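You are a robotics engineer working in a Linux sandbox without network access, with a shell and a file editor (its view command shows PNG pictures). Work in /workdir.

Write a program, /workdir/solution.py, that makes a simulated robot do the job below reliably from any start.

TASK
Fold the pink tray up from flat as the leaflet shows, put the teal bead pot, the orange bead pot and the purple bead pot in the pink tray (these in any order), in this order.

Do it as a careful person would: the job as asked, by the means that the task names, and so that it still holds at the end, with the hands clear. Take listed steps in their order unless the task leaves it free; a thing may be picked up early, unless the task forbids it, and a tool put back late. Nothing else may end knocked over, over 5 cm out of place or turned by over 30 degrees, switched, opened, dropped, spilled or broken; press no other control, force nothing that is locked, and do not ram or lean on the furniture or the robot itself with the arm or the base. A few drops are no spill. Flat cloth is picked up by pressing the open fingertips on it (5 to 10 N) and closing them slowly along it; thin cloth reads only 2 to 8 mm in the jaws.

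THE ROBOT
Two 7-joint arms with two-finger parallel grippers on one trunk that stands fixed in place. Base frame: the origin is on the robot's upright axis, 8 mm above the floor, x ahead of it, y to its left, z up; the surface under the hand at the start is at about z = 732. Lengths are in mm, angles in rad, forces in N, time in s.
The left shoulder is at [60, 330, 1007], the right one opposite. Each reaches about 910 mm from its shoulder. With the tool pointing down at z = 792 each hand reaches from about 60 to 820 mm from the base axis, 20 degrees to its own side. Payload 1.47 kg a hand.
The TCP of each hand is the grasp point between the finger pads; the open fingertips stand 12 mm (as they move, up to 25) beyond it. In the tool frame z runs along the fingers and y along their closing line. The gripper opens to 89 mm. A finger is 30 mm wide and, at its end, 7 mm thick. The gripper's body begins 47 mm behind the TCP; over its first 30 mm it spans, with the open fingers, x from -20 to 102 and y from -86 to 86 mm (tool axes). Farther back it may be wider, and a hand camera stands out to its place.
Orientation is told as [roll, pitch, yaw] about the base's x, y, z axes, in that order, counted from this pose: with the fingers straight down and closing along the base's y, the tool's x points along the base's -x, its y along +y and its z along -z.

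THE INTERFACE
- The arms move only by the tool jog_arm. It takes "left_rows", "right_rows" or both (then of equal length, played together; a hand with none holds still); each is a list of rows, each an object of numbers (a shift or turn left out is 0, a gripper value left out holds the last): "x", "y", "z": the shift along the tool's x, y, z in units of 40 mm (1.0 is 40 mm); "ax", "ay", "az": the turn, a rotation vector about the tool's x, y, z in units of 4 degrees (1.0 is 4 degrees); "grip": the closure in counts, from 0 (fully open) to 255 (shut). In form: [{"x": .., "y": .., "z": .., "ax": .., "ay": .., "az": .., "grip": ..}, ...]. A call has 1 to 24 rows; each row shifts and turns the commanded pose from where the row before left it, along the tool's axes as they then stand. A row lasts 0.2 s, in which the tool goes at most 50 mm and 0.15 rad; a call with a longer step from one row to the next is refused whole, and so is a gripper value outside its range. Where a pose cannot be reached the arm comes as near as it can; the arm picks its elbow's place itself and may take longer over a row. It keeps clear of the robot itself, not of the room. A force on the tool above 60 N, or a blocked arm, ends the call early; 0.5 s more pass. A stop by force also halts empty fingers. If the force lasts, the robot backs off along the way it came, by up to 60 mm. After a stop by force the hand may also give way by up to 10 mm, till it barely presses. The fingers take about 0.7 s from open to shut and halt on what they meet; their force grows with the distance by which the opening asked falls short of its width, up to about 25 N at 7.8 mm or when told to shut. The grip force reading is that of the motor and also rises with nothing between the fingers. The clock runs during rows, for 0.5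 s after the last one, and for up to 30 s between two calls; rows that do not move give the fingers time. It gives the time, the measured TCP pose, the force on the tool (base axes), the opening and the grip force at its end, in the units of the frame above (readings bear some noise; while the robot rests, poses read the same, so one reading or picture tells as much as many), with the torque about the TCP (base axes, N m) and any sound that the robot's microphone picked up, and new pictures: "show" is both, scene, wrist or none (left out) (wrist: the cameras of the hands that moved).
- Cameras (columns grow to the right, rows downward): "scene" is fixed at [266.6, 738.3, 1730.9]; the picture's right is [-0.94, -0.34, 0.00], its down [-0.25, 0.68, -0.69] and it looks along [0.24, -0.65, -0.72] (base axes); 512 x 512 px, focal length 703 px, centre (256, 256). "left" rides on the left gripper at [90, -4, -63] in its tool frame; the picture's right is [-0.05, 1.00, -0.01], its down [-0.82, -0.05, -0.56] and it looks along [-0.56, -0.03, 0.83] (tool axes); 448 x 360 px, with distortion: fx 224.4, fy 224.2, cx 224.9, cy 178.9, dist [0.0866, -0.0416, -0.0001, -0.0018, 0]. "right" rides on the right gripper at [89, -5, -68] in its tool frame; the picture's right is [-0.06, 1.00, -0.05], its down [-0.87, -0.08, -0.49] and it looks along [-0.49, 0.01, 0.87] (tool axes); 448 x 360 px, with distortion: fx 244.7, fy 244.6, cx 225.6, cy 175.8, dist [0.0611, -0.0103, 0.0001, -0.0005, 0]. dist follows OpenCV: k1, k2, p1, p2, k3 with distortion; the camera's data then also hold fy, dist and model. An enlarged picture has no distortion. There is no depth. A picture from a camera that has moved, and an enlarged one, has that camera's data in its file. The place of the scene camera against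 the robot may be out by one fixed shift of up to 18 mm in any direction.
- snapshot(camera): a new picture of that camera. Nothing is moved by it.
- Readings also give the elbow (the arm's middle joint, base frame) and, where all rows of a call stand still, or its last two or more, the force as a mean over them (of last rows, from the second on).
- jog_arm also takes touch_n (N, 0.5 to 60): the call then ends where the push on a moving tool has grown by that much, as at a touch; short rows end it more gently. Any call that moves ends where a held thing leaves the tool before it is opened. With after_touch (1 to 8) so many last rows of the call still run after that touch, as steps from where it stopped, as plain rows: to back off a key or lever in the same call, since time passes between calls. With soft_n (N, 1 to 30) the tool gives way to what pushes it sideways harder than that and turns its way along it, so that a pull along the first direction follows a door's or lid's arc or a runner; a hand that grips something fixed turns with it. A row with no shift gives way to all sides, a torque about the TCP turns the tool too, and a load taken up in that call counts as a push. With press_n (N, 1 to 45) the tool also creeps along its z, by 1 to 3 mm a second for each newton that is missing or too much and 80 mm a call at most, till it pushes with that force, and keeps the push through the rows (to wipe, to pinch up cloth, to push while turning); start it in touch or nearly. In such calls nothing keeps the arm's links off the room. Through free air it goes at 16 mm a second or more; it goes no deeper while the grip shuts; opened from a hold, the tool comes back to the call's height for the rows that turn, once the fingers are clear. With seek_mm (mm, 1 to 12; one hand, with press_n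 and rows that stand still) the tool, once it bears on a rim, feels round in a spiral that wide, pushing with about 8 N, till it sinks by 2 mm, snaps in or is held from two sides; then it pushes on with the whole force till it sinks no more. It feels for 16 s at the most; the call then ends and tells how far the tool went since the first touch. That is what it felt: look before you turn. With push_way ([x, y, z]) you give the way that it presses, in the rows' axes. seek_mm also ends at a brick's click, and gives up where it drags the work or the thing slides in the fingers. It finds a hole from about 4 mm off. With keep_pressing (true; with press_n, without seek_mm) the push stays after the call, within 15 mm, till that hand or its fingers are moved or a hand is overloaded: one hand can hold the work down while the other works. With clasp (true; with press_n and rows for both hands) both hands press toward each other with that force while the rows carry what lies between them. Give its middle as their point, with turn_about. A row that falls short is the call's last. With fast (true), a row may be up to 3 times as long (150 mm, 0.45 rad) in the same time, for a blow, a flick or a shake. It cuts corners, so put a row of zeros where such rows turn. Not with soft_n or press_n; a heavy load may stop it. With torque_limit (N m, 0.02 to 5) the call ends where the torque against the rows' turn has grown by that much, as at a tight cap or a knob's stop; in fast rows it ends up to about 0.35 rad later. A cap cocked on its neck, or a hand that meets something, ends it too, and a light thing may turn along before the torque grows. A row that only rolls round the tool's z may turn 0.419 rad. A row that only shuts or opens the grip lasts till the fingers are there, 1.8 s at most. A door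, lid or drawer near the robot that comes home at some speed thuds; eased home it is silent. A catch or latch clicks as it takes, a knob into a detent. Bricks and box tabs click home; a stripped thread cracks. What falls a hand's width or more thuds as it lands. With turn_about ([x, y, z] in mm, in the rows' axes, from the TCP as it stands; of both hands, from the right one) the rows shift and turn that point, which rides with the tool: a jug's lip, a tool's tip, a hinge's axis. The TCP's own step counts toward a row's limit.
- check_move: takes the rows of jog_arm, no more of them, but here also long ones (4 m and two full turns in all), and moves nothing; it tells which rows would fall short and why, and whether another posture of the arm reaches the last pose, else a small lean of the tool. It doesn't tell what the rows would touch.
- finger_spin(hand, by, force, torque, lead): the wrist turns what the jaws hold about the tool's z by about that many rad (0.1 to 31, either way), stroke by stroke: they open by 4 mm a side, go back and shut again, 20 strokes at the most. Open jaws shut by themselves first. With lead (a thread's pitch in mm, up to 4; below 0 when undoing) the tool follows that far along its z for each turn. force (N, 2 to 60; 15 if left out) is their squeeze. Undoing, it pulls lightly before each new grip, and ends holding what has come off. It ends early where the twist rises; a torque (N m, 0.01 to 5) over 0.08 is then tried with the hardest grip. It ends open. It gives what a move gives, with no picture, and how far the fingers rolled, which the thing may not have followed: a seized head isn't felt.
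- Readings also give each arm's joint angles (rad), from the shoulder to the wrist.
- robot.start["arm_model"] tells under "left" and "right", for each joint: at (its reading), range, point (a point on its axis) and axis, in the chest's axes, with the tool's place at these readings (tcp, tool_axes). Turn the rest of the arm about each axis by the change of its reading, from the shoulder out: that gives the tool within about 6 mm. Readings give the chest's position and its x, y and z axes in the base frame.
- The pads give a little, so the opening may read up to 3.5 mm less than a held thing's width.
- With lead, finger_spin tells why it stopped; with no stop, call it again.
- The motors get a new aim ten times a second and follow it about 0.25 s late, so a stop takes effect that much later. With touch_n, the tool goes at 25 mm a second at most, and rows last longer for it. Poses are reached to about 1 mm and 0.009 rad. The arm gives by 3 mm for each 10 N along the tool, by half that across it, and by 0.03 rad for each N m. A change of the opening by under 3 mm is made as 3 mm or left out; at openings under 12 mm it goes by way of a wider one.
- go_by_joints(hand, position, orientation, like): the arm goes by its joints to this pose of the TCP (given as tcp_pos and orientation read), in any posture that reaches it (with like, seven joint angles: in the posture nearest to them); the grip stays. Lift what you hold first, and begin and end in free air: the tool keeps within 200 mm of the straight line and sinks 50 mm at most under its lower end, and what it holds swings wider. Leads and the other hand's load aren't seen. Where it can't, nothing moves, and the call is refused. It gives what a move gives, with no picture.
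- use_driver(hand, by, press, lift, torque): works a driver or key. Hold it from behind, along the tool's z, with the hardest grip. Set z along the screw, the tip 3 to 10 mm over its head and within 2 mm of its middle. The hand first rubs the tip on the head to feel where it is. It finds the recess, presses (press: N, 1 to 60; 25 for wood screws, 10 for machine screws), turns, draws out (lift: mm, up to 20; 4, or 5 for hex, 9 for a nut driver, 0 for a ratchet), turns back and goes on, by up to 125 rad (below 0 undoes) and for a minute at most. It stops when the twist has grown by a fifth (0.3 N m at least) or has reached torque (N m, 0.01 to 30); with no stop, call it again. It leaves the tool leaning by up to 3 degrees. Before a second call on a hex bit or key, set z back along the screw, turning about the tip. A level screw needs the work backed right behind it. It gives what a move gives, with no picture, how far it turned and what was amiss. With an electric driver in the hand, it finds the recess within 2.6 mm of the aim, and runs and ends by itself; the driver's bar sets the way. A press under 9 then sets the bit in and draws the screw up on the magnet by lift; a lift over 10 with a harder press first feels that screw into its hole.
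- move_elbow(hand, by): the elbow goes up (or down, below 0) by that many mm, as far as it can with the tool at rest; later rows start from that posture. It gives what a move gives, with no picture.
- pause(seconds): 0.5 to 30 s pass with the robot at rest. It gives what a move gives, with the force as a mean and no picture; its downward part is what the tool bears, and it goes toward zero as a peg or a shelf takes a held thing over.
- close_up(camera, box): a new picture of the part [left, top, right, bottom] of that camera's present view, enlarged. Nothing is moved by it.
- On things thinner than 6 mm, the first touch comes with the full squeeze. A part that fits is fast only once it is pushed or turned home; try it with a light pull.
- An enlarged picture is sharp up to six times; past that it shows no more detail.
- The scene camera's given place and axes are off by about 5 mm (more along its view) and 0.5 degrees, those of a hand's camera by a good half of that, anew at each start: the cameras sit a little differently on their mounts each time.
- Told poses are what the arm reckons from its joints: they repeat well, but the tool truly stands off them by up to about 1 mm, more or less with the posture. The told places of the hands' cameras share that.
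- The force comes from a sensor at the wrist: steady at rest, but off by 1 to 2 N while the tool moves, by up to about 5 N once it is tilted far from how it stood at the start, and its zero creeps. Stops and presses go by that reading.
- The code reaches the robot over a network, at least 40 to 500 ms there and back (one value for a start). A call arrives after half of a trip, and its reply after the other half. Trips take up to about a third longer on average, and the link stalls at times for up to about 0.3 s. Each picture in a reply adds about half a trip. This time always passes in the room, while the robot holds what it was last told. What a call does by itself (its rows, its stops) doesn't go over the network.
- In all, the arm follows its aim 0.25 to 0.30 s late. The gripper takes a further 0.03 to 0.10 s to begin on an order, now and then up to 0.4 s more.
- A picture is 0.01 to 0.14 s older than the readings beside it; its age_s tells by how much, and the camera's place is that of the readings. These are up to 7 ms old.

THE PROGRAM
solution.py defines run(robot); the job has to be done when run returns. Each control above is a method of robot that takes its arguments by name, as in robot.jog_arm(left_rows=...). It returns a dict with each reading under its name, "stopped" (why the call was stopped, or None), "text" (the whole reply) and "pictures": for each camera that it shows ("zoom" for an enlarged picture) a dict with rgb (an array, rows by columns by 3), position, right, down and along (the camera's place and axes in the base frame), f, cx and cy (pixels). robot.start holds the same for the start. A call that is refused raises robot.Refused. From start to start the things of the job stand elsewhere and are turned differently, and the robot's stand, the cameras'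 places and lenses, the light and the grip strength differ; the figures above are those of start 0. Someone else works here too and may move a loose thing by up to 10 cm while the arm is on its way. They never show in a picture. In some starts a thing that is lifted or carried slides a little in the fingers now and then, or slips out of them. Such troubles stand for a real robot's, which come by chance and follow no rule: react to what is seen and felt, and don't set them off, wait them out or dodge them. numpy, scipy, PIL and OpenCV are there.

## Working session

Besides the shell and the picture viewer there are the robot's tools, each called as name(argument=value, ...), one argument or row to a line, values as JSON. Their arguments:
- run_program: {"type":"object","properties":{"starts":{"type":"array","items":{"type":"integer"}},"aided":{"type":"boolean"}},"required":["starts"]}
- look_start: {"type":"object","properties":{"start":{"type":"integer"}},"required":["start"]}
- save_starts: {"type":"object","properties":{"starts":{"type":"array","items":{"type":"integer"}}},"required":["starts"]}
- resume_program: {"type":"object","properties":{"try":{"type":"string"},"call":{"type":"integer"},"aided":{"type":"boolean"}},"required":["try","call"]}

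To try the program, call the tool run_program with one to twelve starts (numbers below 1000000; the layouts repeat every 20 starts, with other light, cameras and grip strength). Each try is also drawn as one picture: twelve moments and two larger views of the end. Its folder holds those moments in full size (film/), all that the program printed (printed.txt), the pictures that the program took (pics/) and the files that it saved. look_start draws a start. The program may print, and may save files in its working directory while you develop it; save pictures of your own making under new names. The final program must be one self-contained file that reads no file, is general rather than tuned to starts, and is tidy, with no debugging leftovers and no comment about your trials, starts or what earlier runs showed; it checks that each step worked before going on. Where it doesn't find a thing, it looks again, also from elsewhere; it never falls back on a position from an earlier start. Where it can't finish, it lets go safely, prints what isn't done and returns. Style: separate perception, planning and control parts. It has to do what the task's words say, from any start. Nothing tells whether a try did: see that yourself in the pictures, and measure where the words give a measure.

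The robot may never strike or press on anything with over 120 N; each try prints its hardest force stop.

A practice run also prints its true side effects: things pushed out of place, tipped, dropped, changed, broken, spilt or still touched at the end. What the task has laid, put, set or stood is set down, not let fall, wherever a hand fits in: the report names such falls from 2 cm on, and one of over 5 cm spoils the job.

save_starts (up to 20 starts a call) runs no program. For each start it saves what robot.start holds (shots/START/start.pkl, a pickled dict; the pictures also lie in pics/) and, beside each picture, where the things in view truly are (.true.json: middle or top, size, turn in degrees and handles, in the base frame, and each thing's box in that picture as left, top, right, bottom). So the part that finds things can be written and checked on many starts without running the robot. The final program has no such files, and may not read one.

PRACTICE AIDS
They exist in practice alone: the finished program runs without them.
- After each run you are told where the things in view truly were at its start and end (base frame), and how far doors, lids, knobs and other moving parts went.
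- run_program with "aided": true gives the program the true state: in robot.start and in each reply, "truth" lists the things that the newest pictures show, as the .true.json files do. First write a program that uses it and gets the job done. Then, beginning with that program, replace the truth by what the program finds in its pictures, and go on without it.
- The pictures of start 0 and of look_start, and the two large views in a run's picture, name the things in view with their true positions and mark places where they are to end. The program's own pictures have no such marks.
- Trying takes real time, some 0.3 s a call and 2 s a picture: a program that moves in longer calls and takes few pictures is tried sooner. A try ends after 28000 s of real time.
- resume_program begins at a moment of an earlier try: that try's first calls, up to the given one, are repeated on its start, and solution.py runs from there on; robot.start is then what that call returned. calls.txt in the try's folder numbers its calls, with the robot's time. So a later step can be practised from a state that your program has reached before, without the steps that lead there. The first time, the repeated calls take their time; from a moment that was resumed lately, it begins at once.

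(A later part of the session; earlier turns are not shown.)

View /workdir/dev/m.png

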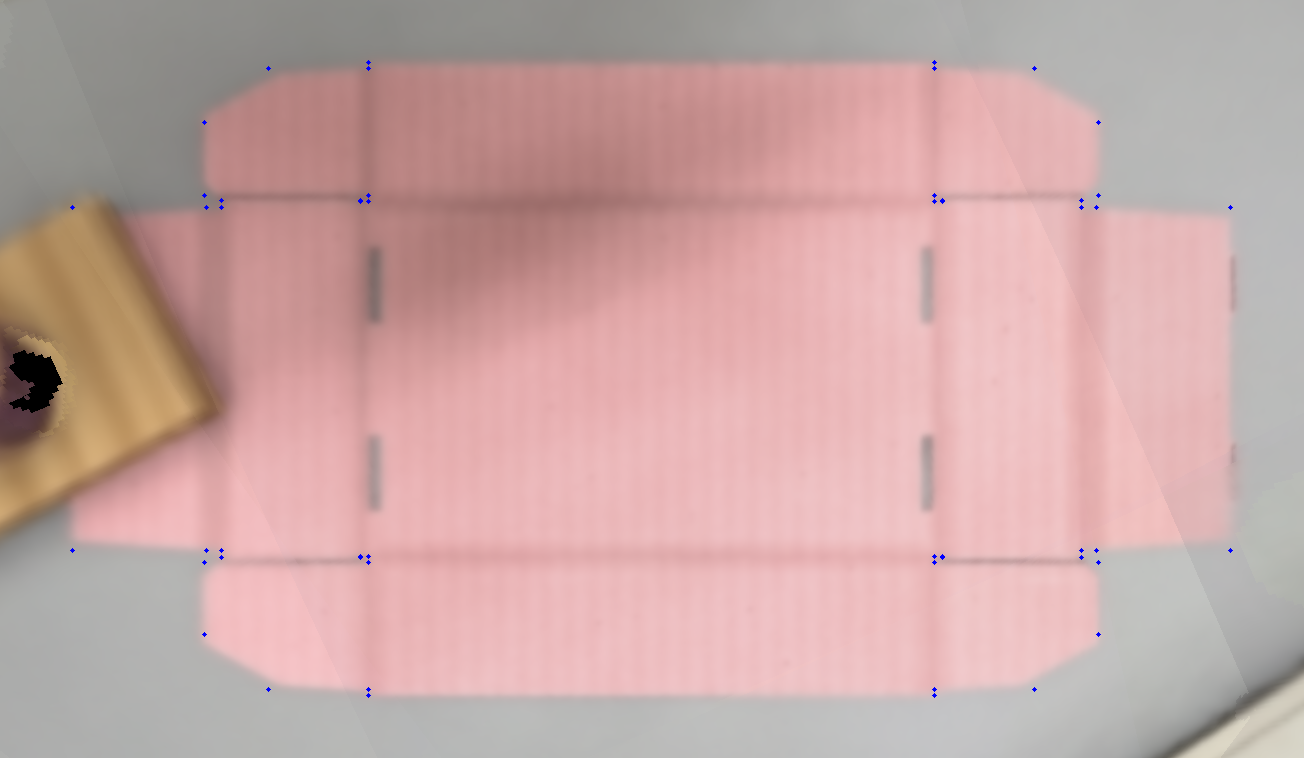

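```bash
cd /workdir; ls; ls src dev; cat src/a_base.py; cat src/b_see.py
```

```text
dev
pics
runs
shots
solution.py
src
start0
dev:
e1.py
e10.py
e11.py
e12.py
e13.py
e14.py
e15.py
e16.py
e17.py
e18.py
e19.py
e2.py
e20.py
e21.py
e22.py
e23.py
e24.py
e25.py
e26.py
e27.py
e28.py
e3.py
e4.py
e5.py
e6.py
e7.py
e8.py
e9.py
last.sh
lastn.sh
lib0.py
lib1.py
lib2.py
lib3.py
m.png
mont.py
scenes0.png
scenes1.png
t1.py
top.py
truth.py

src:
a_base.py
b_see.py
"""Folds the pink roll-end tray from its flat blank and packs the three bead pots into it.

The file has four parts: shared geometry, perception, planning and control.
Lengths are in mm, angles in degrees and forces in N. The tray's frame has its origin on the
table under the middle of the base, x across the tray (away from the robot) and y along it.
"""
import re
from collections import namedtuple
from itertools import product

import cv2
import numpy as np
from scipy import ndimage
from scipy.optimize import least_squares
from scipy.spatial.transform import Rotation

# ======================================================================================
# Geometry
# ======================================================================================

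LEFT, RIGHT = 1, -1                  # a hand, and the end of the tray on that hand's side
FAR, NEAR = 1, -1                    # the tray's long walls
HANDS = (RIGHT, LEFT)
WALLS = (NEAR, FAR)
NAME = {LEFT: 'left', RIGHT: 'right'}

CARD = 1.5                           # thickness of the card
WALL_X, END_Y, EAR_Y = 58.5, 96.0, 93.5      # where the creases round the base lie
WALL, RIM, INNER = 46.0, 5.0, 44.0   # long and outer walls, top of an end, inner wall
FLAP = WALL + RIM + INNER            # an end flap when it is straight
EAR = 54.0

OPEN = 88.9                          # widest opening of a gripper
FINGER_HALF = 15.0                   # half the width of a finger

Pose = namedtuple('Pose', 'p R width', defaults=[None])


def vec(*values):
    return np.array(values, float)


def sin(angle):
    return np.sin(np.radians(angle))


def cos(angle):
    return np.cos(np.radians(angle))


def rot_x(angle):
    return np.array([[1, 0, 0], [0, cos(angle), -sin(angle)], [0, sin(angle), cos(angle)]])


def rot_y(angle):
    return np.array([[cos(angle), 0, sin(angle)], [0, 1, 0], [-sin(angle), 0, cos(angle)]])


def rot_z(angle):
    return np.array([[cos(angle), -sin(angle), 0], [sin(angle), cos(angle), 0], [0, 0, 1]])


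def wrap(angle, period=360.0):
    return (angle + period / 2) % period - period / 2


class Frame(namedtuple('Frame', 'x y z yaw')):
    """An upright frame in the robot's base frame."""

    @property
    def origin(self):
        return vec(self.x, self.y, self.z)

    def to_base(self, points):
        return np.asarray(points, float) @ rot_z(self.yaw).T + self.origin

    def from_base(self, points):
        return (np.asarray(points, float) - self.origin) @ rot_z(self.yaw)

    def turned(self, angle):
        return self._replace(yaw=self.yaw + angle)

    def gap(self, other):
        """How far the ends of the tray would lie apart in the two frames."""
        turn = np.radians(wrap(self.yaw - other.yaw, 180))
        return np.hypot(self.x - other.x, self.y - other.y) + END_Y * abs(turn)


class Failure(Exception):
    """A step did not work."""


# ======================================================================================
# Perception
# ======================================================================================

class View:
    """A picture from a hand camera, with its camera model and its colour classes."""

    def __init__(self, picture, mount):
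        self.picture = picture
        self.mount = mount           # shift and turn of the camera on its bracket; shared per hand
        self.rgb = cv2.GaussianBlur(np.asarray(picture['rgb'], np.float32), (0, 0), 0.7) + 4
        self.height, self.width = self.rgb.shape[:2]
        self._classify()

    def _classify(self):
        red, green, blue = np.moveaxis(self.rgb, 2, 0)
        redness, blueness = np.log(red / green), np.log(blue / green)
        grey = (green > 70) & (np.abs(redness) < 0.17) & (np.abs(blueness) < 0.25)
        if grey.any():               # colours count from the table's, which takes out the cast
            redness -= np.median(redness[grey])
            blueness -= np.median(blueness[grey])
        self.table_level = np.median(green[grey]) if grey.any() else 150.0
        self.redness, self.blueness = redness, blueness
        self.dark = self.rgb.max(axis=2) < 0.45 * self.table_level
        self.pink = ~self.dark & (redness > 0.13) & (blueness > -0.35 * redness) & (blueness < 0.6 * redness)
        self.neutral = ~self.dark & (np.hypot(redness, blueness) < 0.11)
        self.wood = ~self.dark & (redness > 0.08) & (blueness < -0.2)
        self.vote = np.where(self.pink, 1, np.where(self.dark, 0, -1)).astype(np.float32)

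    def placement(self):
        """The camera's position, and its axes as rows."""
        axes = np.array([self.picture[key] for key in ('right', 'down', 'along')], float)
        position = np.array(self.picture['position'], float) + self.mount[:3] @ axes
        return position, cv2.Rodrigues(np.radians(self.mount[3:]))[0] @ axes

    def project(self, points):
        """Pixels of base-frame points; those far outside the view stay outside the picture."""
        position, axes = self.placement()
        local = (np.asarray(points, float) - position) @ axes.T
        depth = np.maximum(local[..., 2], 1e-3)
        x, y = np.clip(local[..., 0] / depth, -8, 8), np.clip(local[..., 1] / depth, -8, 8)
        k1, k2, p1, p2, k3 = self.picture.get('dist', (0, 0, 0, 0, 0))
        r2 = np.minimum(x * x + y * y, 2.0)
        radial = 1 + r2 * (k1 + r2 * (k2 + r2 * k3))
        u = x * radial + 2 * p1 * x * y + p2 * (r2 + 2 * x * x)
        v = y * radial + p1 * (r2 + 2 * y * y) + 2 * p2 * x * y
        f = self.picture['f']
        return np.stack([self.picture['cx'] + f * u, self.picture['cy'] + self.picture.get('fy', f) * v], -1) - 0.5

    def contains(self, pixels, margin=0):
        return np.all((pixels >= margin) & (pixels <= vec(self.width, self.height) - 1 - margin), axis=-1)

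    def sample(self, image, pixels, outside=0.0):
        coordinates = [pixels[..., 1], pixels[..., 0]]
        return ndimage.map_coordinates(image.astype(np.float32), coordinates, order=1, cval=outside)


class Tray:
    """The tray's frame and the angles of its creases (0 is flat, 90 is folded).

    Creases are named ('wall', wall), ('ear', wall, end), ('outer', end) and ('roll', end);
    the last stands for each of the two creases along the top of an end.
    """

    def __init__(self, frame, angles=None):
        self.frame = frame
        self.angles = dict(angles or {})

    def __getitem__(self, crease):
        return self.angles.get(crease, 0.0)

    def changed(self, angles=None, frame=None):
        return Tray(frame or self.frame, {**self.angles, **(angles or {})})

    def panels(self):
        """The corners of each panel's middle plane, in the base frame."""
        def panel(origin, u, v, corners):
            return origin + np.array(corners, float) @ np.array([u, v])

        def strip(half, length):
            return [(-half, 0), (half, 0), (half, length), (-half, length)]

        across, along = vec(1, 0, 0), vec(0, 1, 0)
        found = {'base': panel(vec(0, -END_Y, 0), across, along, strip(WALL_X, 2 * END_Y))}
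        for wall in WALLS:
            angle = self['wall', wall]
            up, inward = vec(wall * cos(angle), 0, sin(angle)), vec(-wall * sin(angle), 0, cos(angle))
            found['wall', wall] = panel(vec(wall * WALL_X, 0, 0), along, up, strip(EAR_Y, WALL))
            for end in HANDS:
                angle = self['ear', wall, end]
                found['ear', wall, end] = panel(
                    vec(wall * WALL_X, end * EAR_Y, 0), end * cos(angle) * along + sin(angle) * inward, up,
                    [(0, 2), (EAR, 2), (EAR, 26), (33, 44), (0, 44)])
        for end in HANDS:
            origin, angle = vec(0, end * END_Y, 0), self['outer', end]
            for name, half, length in (('outer', 59, WALL), ('rim', 56.5, RIM), ('inner', 56.5, INNER)):
                way = vec(0, end * cos(angle), sin(angle))
                found[name, end] = panel(origin, across, way, strip(half, length))
                origin, angle = origin + length * way, angle + self['roll', end]
        return {name: self.frame.to_base(corners + vec(0, 0, CARD / 2)) for name, corners in found.items()}

    def edges(self, eye):
        """Both ends of every edge of the faces that are turned to the eye."""
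        starts, ends = [], []
        for corners in self.panels().values():
            normal = np.cross(corners[1] - corners[0], corners[2] - corners[1])
            normal *= np.sign(normal @ (eye - corners[0])) / np.linalg.norm(normal)
            face = corners + normal * CARD / 2
            starts.append(face)
            ends.append(np.roll(face, -1, axis=0))
        return np.vstack(starts), np.vstack(ends)

    def silhouette(self, view):
        mask = np.zeros((view.height, view.width), np.uint8)
        steps = np.linspace(0, 1, 4, endpoint=False)[None, :, None]
        for corners in self.panels().values():
            outline = corners[:, None] + steps * (np.roll(corners, -1, axis=0) - corners)[:, None]
            cv2.fillPoly(mask, [np.round(view.project(outline.reshape(-1, 3)) * 8).astype(np.int32)], 1, shift=3)
        return mask

    def agreement(self, views):
        """The share of the visible silhouette that is pink."""
        votes = np.concatenate([view.vote[self.silhouette(view) > 0] for view in views])
        return (votes > 0).sum() / max((votes != 0).sum(), 500)


def search_tray(tray, views, reach, turn):
    """The place, on a coarse grid round the tray's, where most of its panels cover pink."""
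    points = []
    for corners in tray.panels().values():
        middle, sides = corners.mean(axis=0), (corners + np.roll(corners, 1, axis=0)) / 2
        points += [middle[None], middle + 0.85 * (corners - middle), middle + 0.85 * (sides - middle)]
    points = tray.frame.from_base(np.vstack(points))
    steps = np.arange(-reach, reach + 1, 6.0)
    shifts = np.array([(x, y, 0) for x in steps for y in steps])
    best = (-np.inf, None)
    for yaw in tray.frame.yaw + np.arange(-turn, turn + 1, 3.0):
        placed = tray.frame._replace(yaw=yaw).to_base(points) + shifts[:, None]
        score = sum(view.sample(view.vote, view.project(placed)).sum(axis=1) for view in views)
        if score.max() > best[0]:
            best = (score.max(), Frame(*(tray.frame.origin + shifts[score.argmax()]), wrap(yaw, 180)))
    return tray.changed(frame=best[1])


def match_outline(tray, view, reach):
    """Pairs points on the model's outline with the nearest pink-to-ground step in the picture.

    Gives each point's edge and share along it, and the pixel found with the outline's normal.
    """
    starts, ends = tray.edges(view.placement()[0])
    counts = (np.linalg.norm(ends - starts, axis=1) / 6).astype(int)
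    edge = np.repeat(np.arange(len(counts)), counts)
    share = np.concatenate([(np.arange(n) + 1) / (n + 1) for n in counts])[:, None]
    way = (ends - starts)[edge]
    pixel = view.project(starts[edge] + share * way)
    tangent = view.project(starts[edge] + (share + 0.01) * way) - pixel
    normal = tangent[:, ::-1] * vec(1, -1) / (np.linalg.norm(tangent, axis=1, keepdims=True) + 1e-9)
    mask = tray.silhouette(view)
    ahead, behind = (view.sample(mask, pixel + side * 4 * normal) > 0.5 for side in (1, -1))
    normal[ahead] *= -1
    offsets = np.arange(-reach - 1, reach + 1.1, 0.25)
    profile = view.sample(view.redness, pixel[:, None] + offsets[:, None] * normal[:, None])
    drop = -ndimage.gaussian_filter1d(profile, 3, axis=1, order=1, mode='nearest')
    peak = np.argmax(drop * (1 - 0.3 * np.abs(offsets) / reach), axis=1)
    found = pixel + offsets[peak, None] * normal
    keep = ((ahead != behind) & view.contains(pixel, reach + 2) & (np.abs(offsets[peak]) < reach)
            & (view.sample(view.pink, found - 3 * normal) > 0.5)
            & (view.sample(view.neutral, found + 4 * normal) > 0.5))
    return edge[keep], share[keep], found[keep], normal[keep]


def fit_tray(tray, views, creases=(), height=False, mounts=()):
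    """Fits the tray's place and the named creases to its outline in the views.

    The table's height and the cameras' mounts (changed in place) can be fitted along with them.
    """
    spread = np.r_[30, 30, 15 if height else 1e-3, 10, [25] * len(creases), ([2, 2, 3] + [0.3] * 3) * len(mounts)]
    prior = np.r_[tray.frame, [tray[crease] for crease in creases], np.zeros(6 * len(mounts))]
    values = np.concatenate([prior[:4 + len(creases)], *mounts])

    def build(values):
        for mount, fitted in zip(mounts, values[4 + len(creases):].reshape(-1, 6)):
            mount[:] = fitted
        return tray.changed(dict(zip(creases, values[4:])), Frame(*values[:4]))

    def misfit(values):
        model, parts = build(values), []
        for view, (edge, share, found, normal) in zip(views, matches):
            starts, ends = model.edges(view.placement()[0])
            pixel = view.project(starts[edge] + share * (ends - starts)[edge])
            parts.append(np.sum((pixel - found) * normal, axis=1))
        return np.concatenate(parts)

    for reach in (14, 10, 7, 5, 3, 3):
        matches = [match_outline(build(values), view, reach) for view in views]
        error = misfit(values)
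        slope = np.array([(misfit(values + step) - error) * 1e3 for step in np.diag(spread * 1e-3)]).T
        step = np.zeros(len(values))
        for scale in (reach, reach / 2, reach / 4):      # reweighted, so that stray matches drop out
            weight = 0.3 / (1 + ((error + slope @ step) / scale) ** 2)
            step = -np.linalg.solve(slope.T * weight @ slope + np.eye(len(values)),
                                    slope.T * weight @ error + (values - prior) / spread)
        values = values + step * spread
    return build(values)


def table_grid(x_range, y_range, z, cell):
    x, y = np.meshgrid(np.arange(*x_range, cell), np.arange(*y_range, cell), indexing='ij')
    return np.stack([x, y, np.full(x.shape, z)], -1)


def find_blank(views, table_z):
    """The flat blank, searched for all over the table; None if it isn't in the views."""
    grid = table_grid((150, 900), (-450, 650), table_z, 5.0)
    votes = sum(view.sample(view.vote, view.project(grid)) for view in views)
    density = ndimage.gaussian_filter(votes, 10)
    x, y, _ = grid[np.unravel_index(density.argmax(), density.shape)]
    tray = search_tray(Tray(Frame(x, y, table_z, 0.0)), views, 84, 90)
    tray = fit_tray(fit_tray(tray, views, height=True), views, height=True)
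    return tray if tray.agreement(views) > 0.75 else None
```

```bash
cd /workdir/dev; cat lib0.py lib1.py lib2.py lib3.py
```

```text
import numpy as np, json, cv2
from scipy.spatial.transform import Rotation as Rot
R0=np.diag([-1.,1,-1])
def rz(a): return Rot.from_euler('z',a,degrees=True).as_matrix()
def rv(ax,a): 
    ax=np.array(ax,float); return Rot.from_rotvec(ax/np.linalg.norm(ax)*np.radians(a)).as_matrix()
def down(yaw): return rz(yaw)@R0
A=lambda *a: np.array(a,float)
np.set_printoptions(precision=2,suppress=True,linewidth=200)
class Bot:
    def __init__(s,robot):
        s.r=robot; s.last=robot.start; s.cmd={h:s.meas(h) for h in ('left','right')}; s.n=0
        s.truth={}
        s.take(robot.start)
    def meas(s,h):
        return np.array(s.last[h+'_tcp_pos'],float), Rot.from_euler('xyz',s.last[h+'_orientation']).as_matrix()@R0
    def force(s,h): return np.array(s.last[h+'_ft_force'])
    def take(s,r):
        for t in r.get('truth') or []:
            t['t']=s.n
            s.truth[t['name'].replace('pink tray ','')]=t
    def rows(s,h,poses):
        p,R=s.cmd[h]; out=[]
        for q in poses:
            d=R.T@(q[0]-p)/40; w=np.degrees(Rot.from_matrix(R.T@q[1]).as_rotvec())/4
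            row=dict(x=d[0],y=d[1],z=d[2],ax=w[0],ay=w[1],az=w[2])
            row={k:float(v) for k,v in row.items()}
            if len(q)>2 and q[2] is not None: row['grip']=int(q[2])
            out.append(row); p,R=q[0],q[1]
        return out
    def interp(s,a,b,step,ang=0.13,n=None):
        w=Rot.from_matrix(a[1].T@b[1]).as_rotvec()
        if n is None: n=max(1,int(np.ceil(max(np.linalg.norm(b[0]-a[0])/step,np.linalg.norm(w)/ang))))
        g=b[2] if len(b)>2 else None
        return [(a[0]+(b[0]-a[0])*k/n,a[1]@Rot.from_rotvec(w*k/n).as_matrix(),g) for k in range(1,n+1)]
    def path(s,h,way,step=40):
        a=s.cmd[h]; out=[]
        for b in way:
            out+=s.interp(a,b,step); a=b
        return out
    def play(s,paths,show=None,**kw):
        n=max(len(p) for p in paths.values())
        paths={h:list(p)+[p[-1]]*(n-len(p)) for h,p in paths.items()}
        for i in range(0,n,24):
            args={h+'_rows':s.rows(h,p[i:i+24]) for h,p in paths.items()}
            if show and i+24>=n: args['show']=show
            r=s.r.jog_arm(**args,**kw); s.last=r; s.n+=1
            if 'show' in args: s.take(r)
            for h,p in paths.items(): s.cmd[h]=p[i:i+24][-1][:2]
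            if 'sound' in r['text'] or 'click' in r['text']: print('SOUND',[l for l in r['text'].split('\n') if 'sound' in l or 'click' in l])
            if r['stopped']:
                if 'as much as was asked' not in r['stopped']: print('stopped',s.n,r['stopped'])
                for h in paths: s.cmd[h]=s.meas(h)
                break
        return r
    def go(s,h,way,step=40,**kw):
        return s.play({h:s.path(h,way,step)},**kw)
    def turn(s,h,p,y0,y1,g=None):
        n=int(abs(y1-y0)/8)+1; p0=s.cmd[h][0]
        return [(p0+(p-p0)*k/n,down(y0+(y1-y0)*k/n),g) for k in range(1,n+1)]
    def grip(s,h,g):
        return s.play({h:[(*s.cmd[h],g)]})
    def snap(s,c):
        r=s.r.snapshot(camera=c); s.n+=1; s.take(r); return r['pictures'][c]
    def zoom(s,c,box):
        r=s.r.close_up(camera=c,box=[int(b) for b in box]); s.n+=1; s.take(r); return r['pictures']['zoom']
    def zoom_at(s,p,half):
        c=s.scene
        d=np.array(p)-c['position']; z=d@c['along']; u=c['cx']+c['f']*(d@c['right'])/z; v=c['cy']+c['f']*(d@c['down'])/z; k=half*c['f']/z
        u=np.clip(u,k,512-k); v=np.clip(v,k,512-k)
        return s.zoom('scene',[u-k,v-k,u+k,v+k])
    def rep(s,h,tag=''):
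        p,R=s.meas(h)
        print(s.n,tag,h,'t',s.last['time_s'],'pos',p,'err',p-s.cmd[h][0],'rot',np.degrees(Rot.from_matrix(R@s.cmd[h][1].T).as_rotvec()),'F',s.force(h),'w',s.last[h+'_grip_width'])
    def angles(s,tag=''):
        ab=lambda k:''.join(w[0] for w in k.split())
        t=s.truth.get('pink tray',{})
        print('   ',s.n,tag,t.get('centre'),t.get('yaw'),t.get('tilt'),' '.join(f"{ab(k)}={v['now']:.0f}" for k,v in sorted(s.truth.items()) if 'now' in v and v['t']>=s.n and abs(v['now'])>0.4))
class Kin:
    def __init__(s,start,h):
        m=start['arm_model'][h]; s.h=h
        s.at=np.array(m['at']); s.rng=np.array(m['range']); s.pt=np.array(m['point']); s.ax=np.array(m['axis']); s.ax/=np.linalg.norm(s.ax,axis=1)[:,None]
        s.tcp=np.array(m['tcp']); s.T=Rot.from_matrix(np.array(m['tool_axes']).T).as_matrix(); s.chest=np.array(start['chest position'])
        s.sh=s.pt[0]+s.chest
    def fk(s,q):
        R=np.eye(3); t=s.chest.copy(); P=[];X=[]
        Rs=Rot.from_rotvec(s.ax*(np.array(q)-s.at)[:,None]).as_matrix()
        for i in range(7):
            P.append(R@s.pt[i]+t); X.append(R@s.ax[i])
            t=t+R@(s.pt[i]-Rs[i]@s.pt[i]); R=R@Rs[i]
        return R@s.tcp+t,R@s.T,np.array(P),np.array(X)
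    def ik(s,p,R,q3=0.):
        az=np.arctan2(*(p-s.sh)[1::-1]); sg=1 if s.h=='right' else -1
        cam=np.arctan2(R[1,0],R[0,0])
        q=np.array([sg*az-q3,0.2,q3,2.1,0,0.9,-sg*((cam-az+np.pi)%(2*np.pi)-np.pi)])
        for it in range(100):
            pp,RR,P,X=s.fk(q)
            e=np.r_[(p-pp)/300,Rot.from_matrix(R@RR.T).as_rotvec()]
            if np.linalg.norm(e)<1e-4: break
            J=np.r_[np.cross(X,pp-P).T/300,X.T]; J[:,2]=0
            dq=J.T@np.linalg.solve(J@J.T+1e-3*np.eye(6),e)
            q+=dq*min(1,0.3/np.abs(dq).max())
        return q,np.linalg.norm(e)
def _joints(s,h,p,R,q3=0.):
    q,e=Kin(s.r.start if 'arm_model' in s.r.start else MODEL,h).ik(p,R,q3)
    r=s.r.go_by_joints(hand=h,position=[float(x) for x in p],orientation=[float(x) for x in Rot.from_matrix(R@R0).as_euler('xyz')],like=[float(x) for x in q])
    s.last=r; s.n+=1; s.cmd[h]=(p,R)
    if r['stopped']: print('joints',h,r['stopped'])
Bot.joints=_joints
def tiplen(w): return float(np.interp(w,[0,18.6,44,68,89],[25.0,25.3,23.9,19.7,12.5]))
def counts(w): return int(round(255*(1-w/88.9)))
def pose_pt(R,local,world): return (np.array(world,float)-R@np.array(local,float),R)
def _sync(s,h):
    s.cmd[h]=s.meas(h)
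Bot.sync=_sync
def cam(a): return rz(a-180)@R0
X_,Y_,Z_=np.eye(3)
TIP=A(0,0,24.7)
class Fr:
    def __init__(s,x,y,z,a): s.o=A(x,y,z); s.a=a; s.R=rz(a)
    def __call__(s,p,R,loc=TIP,g=None):
        RR=s.R@R
        return (s.o+s.R@np.array(p,float)-RR@np.array(loc,float),RR,g)
    def inv(s,p): return s.R.T@(np.array(p)-s.o)
def tipof(b,h,loc=TIP):
    p,R=b.meas(h); return p+R@np.array(loc,float)
def touch(b,h,depth=12,n=3):
    p,R=b.cmd[h]
    r=b.go(h,[(p-A(0,0,depth),R)],step=2,touch_n=n)
    return tipof(b,h)[2]
def hold(b,h,n,way=None):
    p,R=b.cmd[h]
    kw=dict(push_way=[float(x) for x in R.T@A(0,0,-1)])
    b.play({h:[(p,R)]*6},press_n=n,keep_pressing=True,**kw)
def truefr(b,Z,snap=True):
    if snap: b.snap('scene')
    t=b.truth['pink tray']; a=(t['yaw'])%180-90
    return Fr(t['centre'][0],t['centre'][1],Z,a)
def both(b,L,R,step=40,**kw):
    pl,pr=[],[]; a,c=b.cmd['left'],b.cmd['right']
    for l,r in zip(L,R):
        n=max(len(b.interp(a,l,step)),len(b.interp(c,r,step)))
        pl+=b.interp(a,l,step,n=n); pr+=b.interp(c,r,step,n=n); a,c=l,r
    return b.play({'left':pl,'right':pr},**kw)
def look(b,tag=''):
    b.snap('scene'); b.angles(tag)
class Short(Exception): pass
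_play=Bot.play
def play2(s,paths,show=None,tol=8,**kw):
    r=_play(s,paths,show,**kw)
    if r['stopped'] and 'touch_n' not in kw: raise Short()
    for h in paths:
        if np.linalg.norm(s.meas(h)[0]-s.cmd[h][0])>tol and 'press_n' not in kw:
            s.rep(h,'SHORT'); print(r['text'][-300:]); raise Short()
    return r
Bot.play=play2
def chk(b,h,way,tag=''):
    r=b.r.check_move(**{h+'_rows':b.rows(h,way)}); b.n+=1
    print('chk',tag,r['text'][:400].replace('\n',' | ')); return r
def run(robot):
    try: main(robot)
    except Short: pass
    print(' '*2500)
rad=np.radians
def sub(F,a): return Fr(*F.o,F.a+a)
def crease_path(F,y,th0,th1,w=0,p0=42):
    # wall on the -x side of F
    out=[]; lead=A(15,0,tiplen(w)-0.3)
    for th in np.linspace(th0,th1,int((th1-th0)/9)+2):
        phi=np.interp(th,[48,150],[p0,8]); c,s=np.cos(rad(th)),np.sin(rad(th))
        d=np.interp(th,[25,45,150],[10,14,10]); R=rv(Y_,-phi)@cam(0)
        r,loc=(46,lead-A(0,0,d)) if th+phi<90 else (46-d,lead)
        out.append(F((-58.5-r*c-.75*s,y,.75+r*s-.75*c),R,loc))
    return out
def hold_base(b,h,F,x,y=62,w=35,n=22):
    sg=1 if h=='left' else -1
    R=rv(X_,-12*sg)@cam(90*sg); loc=A(15,0,tiplen(w))
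    b.joints(h,*F((x,sg*(y+15),90),R,loc)[:2])
    b.go(h,[F((x,sg*(y+15),90),R,loc,counts(w))]*3+[F((x,sg*(y+15),12),R,loc)],step=15)
    touch(b,h,16,5); hold(b,h,n); b.rep(h,'hold')
def unhold(b,h):
    b.sync(h); p,R=b.cmd[h]
    _play(b,{h:b.path(h,[(p+A(0,0,20),R)],5)}); b.sync(h)
    b.go(h,[(p+A(0,0,25),R)],step=5); b.sync(h)
    b.go(h,[(p+A(0,0,110),R)])
def ear_path(F,sx,sy,th1=165,z=26):
    R=rv(X_,-10*sy)@cam(90*sy); out=[]
    hinge=A(sx*58.5,sy*93,z)
    for th in [-15]+list(np.linspace(0,th1,16)):
        c,s=np.cos(rad(th)),np.sin(rad(th))
        e=A(-sx*s,sy*c,0); n=A(sx*c,sy*s,0)
        off=12.5*abs(n[0])+15*abs(n[1])+.75
        out.append(F(hinge+30*e+off*n,R))
    return out
def over(q,dz): return (q[0]+A(0,0,dz),q[1])
def ear_path(F,sx,sy,th1=160,z=27,wall=75):
    R=rv(X_,-10*sy)@cam(90*sy); out=[]
    hinge=A(sx*(58.5+38*np.cos(rad(wall))),sy*94,z)
    for th in [-20]+list(np.linspace(0,th1,16)):
        c,s=np.cos(rad(th)),np.sin(rad(th))
        e=A(-sx*s,sy*c,0); n=A(sx*c,sy*s,0)
        off=11*abs(n[0])+15*abs(n[1])+.75
        out.append(F(hinge+28*e+off*n,R))
    return out
def ear(b,h,F,sx,sy,**k):
    P=ear_path(F,sx,sy,**k)
    b.go(h,[(*over(P[0],50),255)]); b.go(h,[P[0]]+P[1:],step=15); b.rep(h,'ear'); b.snap(h); look(b)
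    b.go(h,P[::-1][:8]+[over(P[-8],50)],step=15); look(b,'free')
def peel_end(b,h,o,F,Z):
    sg=1 if h=='left' else -1
    hold(b,o,4); b.rep(o,'light')
    F=truefr(b,Z); E=sub(F,-90*sg); L=94; f2=A(15,27,23.0); f1=A(15,-27,23.0)
    b.joints(h,*E((-214,0,90),cam(0))[:2])
    b.go(h,[E((-214,0,6),cam(0),g=counts(50))],step=20)
    touch(b,h); z=tipof(b,h,f1)[2]-Z; print('z',z)
    O=lambda rho,psi,phi: rv(Y_,-phi)@rz(psi)@rv(X_,rho)@cam(0)
    def a1(hh,adv,rho,psi): return E((-96-L+adv,27,z+hh),O(rho,psi,0),f1)
    def a2(hh,adv,rho,psi,phi,d=5): return E((-96-np.sqrt(L*L-hh*hh)+adv,-27,z+hh),O(rho,psi,phi),f2-A(0,0,d))
    b.go(h,[a1(-.7,-4,-.5,-2.5),a1(-.7,3.5,-.5,-2.5)],step=2); b.rep(h); look(b)
    for seq in ([a1(.3,4,.5,-2.5),a1(2,4.5,2,-2.5),a1(4,5,4,-2.5),a1(6,5,6,-2.5),a1(8,5.2,7,-2.5),a1(8,5.2,7,0),a1(8,5.2,7,2.5)],
                [a2(12,8,7,2.5,8),a2(17,8,6,2.5,16),a2(22,8,4,2.5,24),a2(27,8,2,2.5,30),a2(34,8,0,2.5,30),a2(42,8,0,0,30)]):
        b.play({h:seq}); b.rep(h); look(b)
    hold(b,o,22)
    S=lambda a:L*np.sin(rad(a))
    b.go(h,[a2(S(a),7,0,0,phi,d) for a,phi,d in ((40,30,10),(55,30,18),(65,25,22),(78,12,25),(90,0,25))],step=12); b.rep(h,'up'); look(b); b.snap(h)
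    b.go(h,[a2(S(a),7,0,0,phi,d) for a,phi,d in ((65,25,22),(40,30,12))]+[a2(S(40),-15,0,0,30,12),E((-180,0,120),cam(0))],step=15); look(b,'free')
def roll(b,h,F,Z):
    sg=1 if h=='left' else -1
    F=truefr(b,Z); E=sub(F,-90*sg); R=cam(90*sg); w=36
    def at(x,z,w): return E((x-w/2,0,z),R,A(0,0,tiplen(w)),counts(w))
    b.joints(h,*at(-190,120,w)[:2])
    b.go(h,[at(-190,120,w),at(-190,45,w)],step=25)
    b.go(h,[at(-165,52,w),at(-135,68,w),at(-103,76,w)],step=10); b.rep(h,'up'); look(b)
    T=A(-93.5,47)
    def c(g,r): g=rad(g); return T+r*A(np.sin(g),np.cos(g))+3.25*A(-np.cos(g),np.sin(g))
    b.go(h,[at(c(g,31)[0]-4.5,c(g,31)[1],w) for g in (15,30,45,60)],step=6); b.rep(h,60); look(b); b.snap(h)
    b.go(h,[at(c(g,32)[0]-4.5,c(g,32)[1],w) for g in (75,90)],step=6); b.rep(h,90); look(b); b.snap(h)
    for gs in ((105,120,135),(145,155,165)):
        b.go(h,[at(*c(g,np.interp(g,[90,165],[28,37])),min(w,c(g,np.interp(g,[90,165],[28,37]))[0]+98)) for g in gs],step=4); b.rep(h,gs[-1]); look(b); b.snap(h)
    b.go(h,[at(-90.3,10,6.5)[:2]+(255,)],step=2); b.grip(h,255); b.rep(h,'shut'); look(b); b.snap(h)
    b.grip(h,counts(20)); b.go(h,[over(b.cmd[h],90)]); look(b,'free'); b.snap(h)
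def touch(b,h,depth=12,n=3):
    p,R=b.cmd[h]
    for k in range(3):
        r=b.go(h,[(p-A(0,0,depth),R)],step=2,touch_n=n)
        if 'left the tool' not in (r['stopped'] or ''): break
    return tipof(b,h)[2]
def u_(t): return A(-np.cos(rad(t)),np.sin(rad(t)))
def n_(t): return A(-np.sin(rad(t)),-np.cos(rad(t)))
def flap(al,be,r): return A(-96,.75)+46*u_(al)+5*u_((al+be)/2)+r*u_(be)+.75*n_(be)
def crease(b,h,F,top=220):
    sg=1 if h=='left' else -1
    E=sub(F,-90*sg); R=cam(90*sg)
    def at(c,w): return E((c[0]+w/2,0,c[1]),R,A(0,0,tiplen(w)),counts(w))
    b.joints(h,*at((-196,120),70)[:2])
    b.go(h,[at((-196,120),70)]*3+[at((-196,52),70)],step=25)
    b.go(h,[at((-165,52),60),at((-140,66),40),at((-120,78),20),at((-101,85),12)],step=10); b.rep(h,'up'); look(b); b.snap(h)
    for bs in ((100,110,120,130),(140,150,160,170,180)):
        b.go(h,[at(flap(86,be,33),12) for be in bs],step=6); b.rep(h,bs[-1]); look(b); b.snap(h)
    b.go(h,[at(flap(88,be,27)+A(6,0),12) for be in np.arange(190,top+1,10)],step=6); b.rep(h,top); look(b); b.snap(h)
    b.go(h,[at(flap(86,180,33),12),at(flap(80,150,33),12),at(flap(65,120,38),12),at(flap(60,110,70),12)],step=10); look(b,'free'); b.snap(h)
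def roll(b,h,F):
    sg=1 if h=='left' else -1
    E=sub(F,-90*sg); R=cam(90*sg)
    def at(c,w): return E((c[0]-w/2,0,c[1]),R,A(0,0,tiplen(w)),counts(w))
    w=40; t=A(6,0)
    b.go(h,[at((-145,110),w),at((-145,72),w)],step=20)
    b.go(h,[at(flap(al,be,37)-t,w) for al,be in ((52,105),(65,122),(78,140),(86,160))],step=8); b.rep(h,160); look(b); b.snap(h)
    b.go(h,[at(flap(88,180,37)-t,w)],step=6); b.rep(h,180); look(b)
    for bs in ((195,210),(220,230,240,250)):
        P=[flap(90,be,np.interp(be,[180,250],[31,35])) for be in bs]
        b.go(h,[at(c,c[0]+(104 if be<200 else 98)) for c,be in zip(P,bs)],step=4); b.rep(h,bs[-1]); look(b); b.snap(h)
    b.go(h,[at((-90.3,12),6.5)[:2]+(255,)],step=2); b.grip(h,255); b.rep(h,'shut'); print(b.last['text'][-400:]); look(b); b.snap(h)
    b.grip(h,counts(20)); b.go(h,[over(b.cmd[h],90)]); look(b,'free'); b.snap(h)
def wallpose(F,h,sx,th,d=20,g=None,y=58):
    sg=1 if h=='left' else -1
    return F((sx*58.5,sg*y,.75),rv(Y_,sx*(90-th))@rv(X_,-10*sg)@cam(90*sg),TIP+A(0,0,d),g)
def hold_wall(b,h,F,sx,th=87):
    b.go(h,[wallpose(F,h,sx,80,110,counts(36))]); b.go(h,[wallpose(F,h,sx,76)],step=20); b.grip(h,255)
    b.go(h,[wallpose(F,h,sx,th)]); b.rep(h,'wall'); look(b)
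def roll(b,h,F):
    sg=1 if h=='left' else -1
    E=sub(F,-90*sg); R=cam(90*sg)
    def at(c,w): return E((c[0]-w/2,0,c[1]),R,A(0,0,tiplen(w)),counts(w))
    w=40; t=A(6,0)
    b.joints(h,*at((-195,120),w)[:2])
    b.go(h,[at((-195,120),w),at((-195,45),w)],step=25)
    b.go(h,[at((-165,52),w),at((-135,70),w),at((-104,82),w)],step=10); b.rep(h,'up'); look(b)
    for bs in ((105,120,135),(150,165,180)):
        b.go(h,[at(flap(92,be,36)-t,w) for be in bs],step=6); b.rep(h,bs[-1]); look(b); b.snap(h)
    for bs in ((195,210),(220,230,240,250)):
        P=[flap(90,be,np.interp(be,[180,250],[31,35])) for be in bs]
        b.go(h,[at(c,c[0]+(104 if be<200 else 98)) for c,be in zip(P,bs)],step=4); b.rep(h,bs[-1]); look(b); b.snap(h)
    b.go(h,[at((-90.3,12),6.5)[:2]+(255,)],step=2); b.grip(h,255); b.rep(h,'shut'); look(b); b.snap(h)
    b.grip(h,counts(20)); b.go(h,[over(b.cmd[h],90)]); look(b,'free'); b.snap(h)
import re
def play3(s,paths,show=None,tol=10,**kw):
    for k in range(6):
        r=_play(s,paths,show,**kw)
        if r['stopped'] and 'left the tool' in r['stopped']:
            i=int(re.search(r'row (\d+)',r['stopped']).group(1))-1
            paths={h:p[min(i,len(p)-1):] for h,p in paths.items()}; continue
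        break
    if r['stopped'] and 'touch_n' not in kw: raise Short()
    for h in paths:
        if np.linalg.norm(s.meas(h)[0]-s.cmd[h][0])>tol and 'press_n' not in kw:
            s.rep(h,'SHORT'); print(r['text'][-300:]); raise Short()
    return r
Bot.play=play3
```

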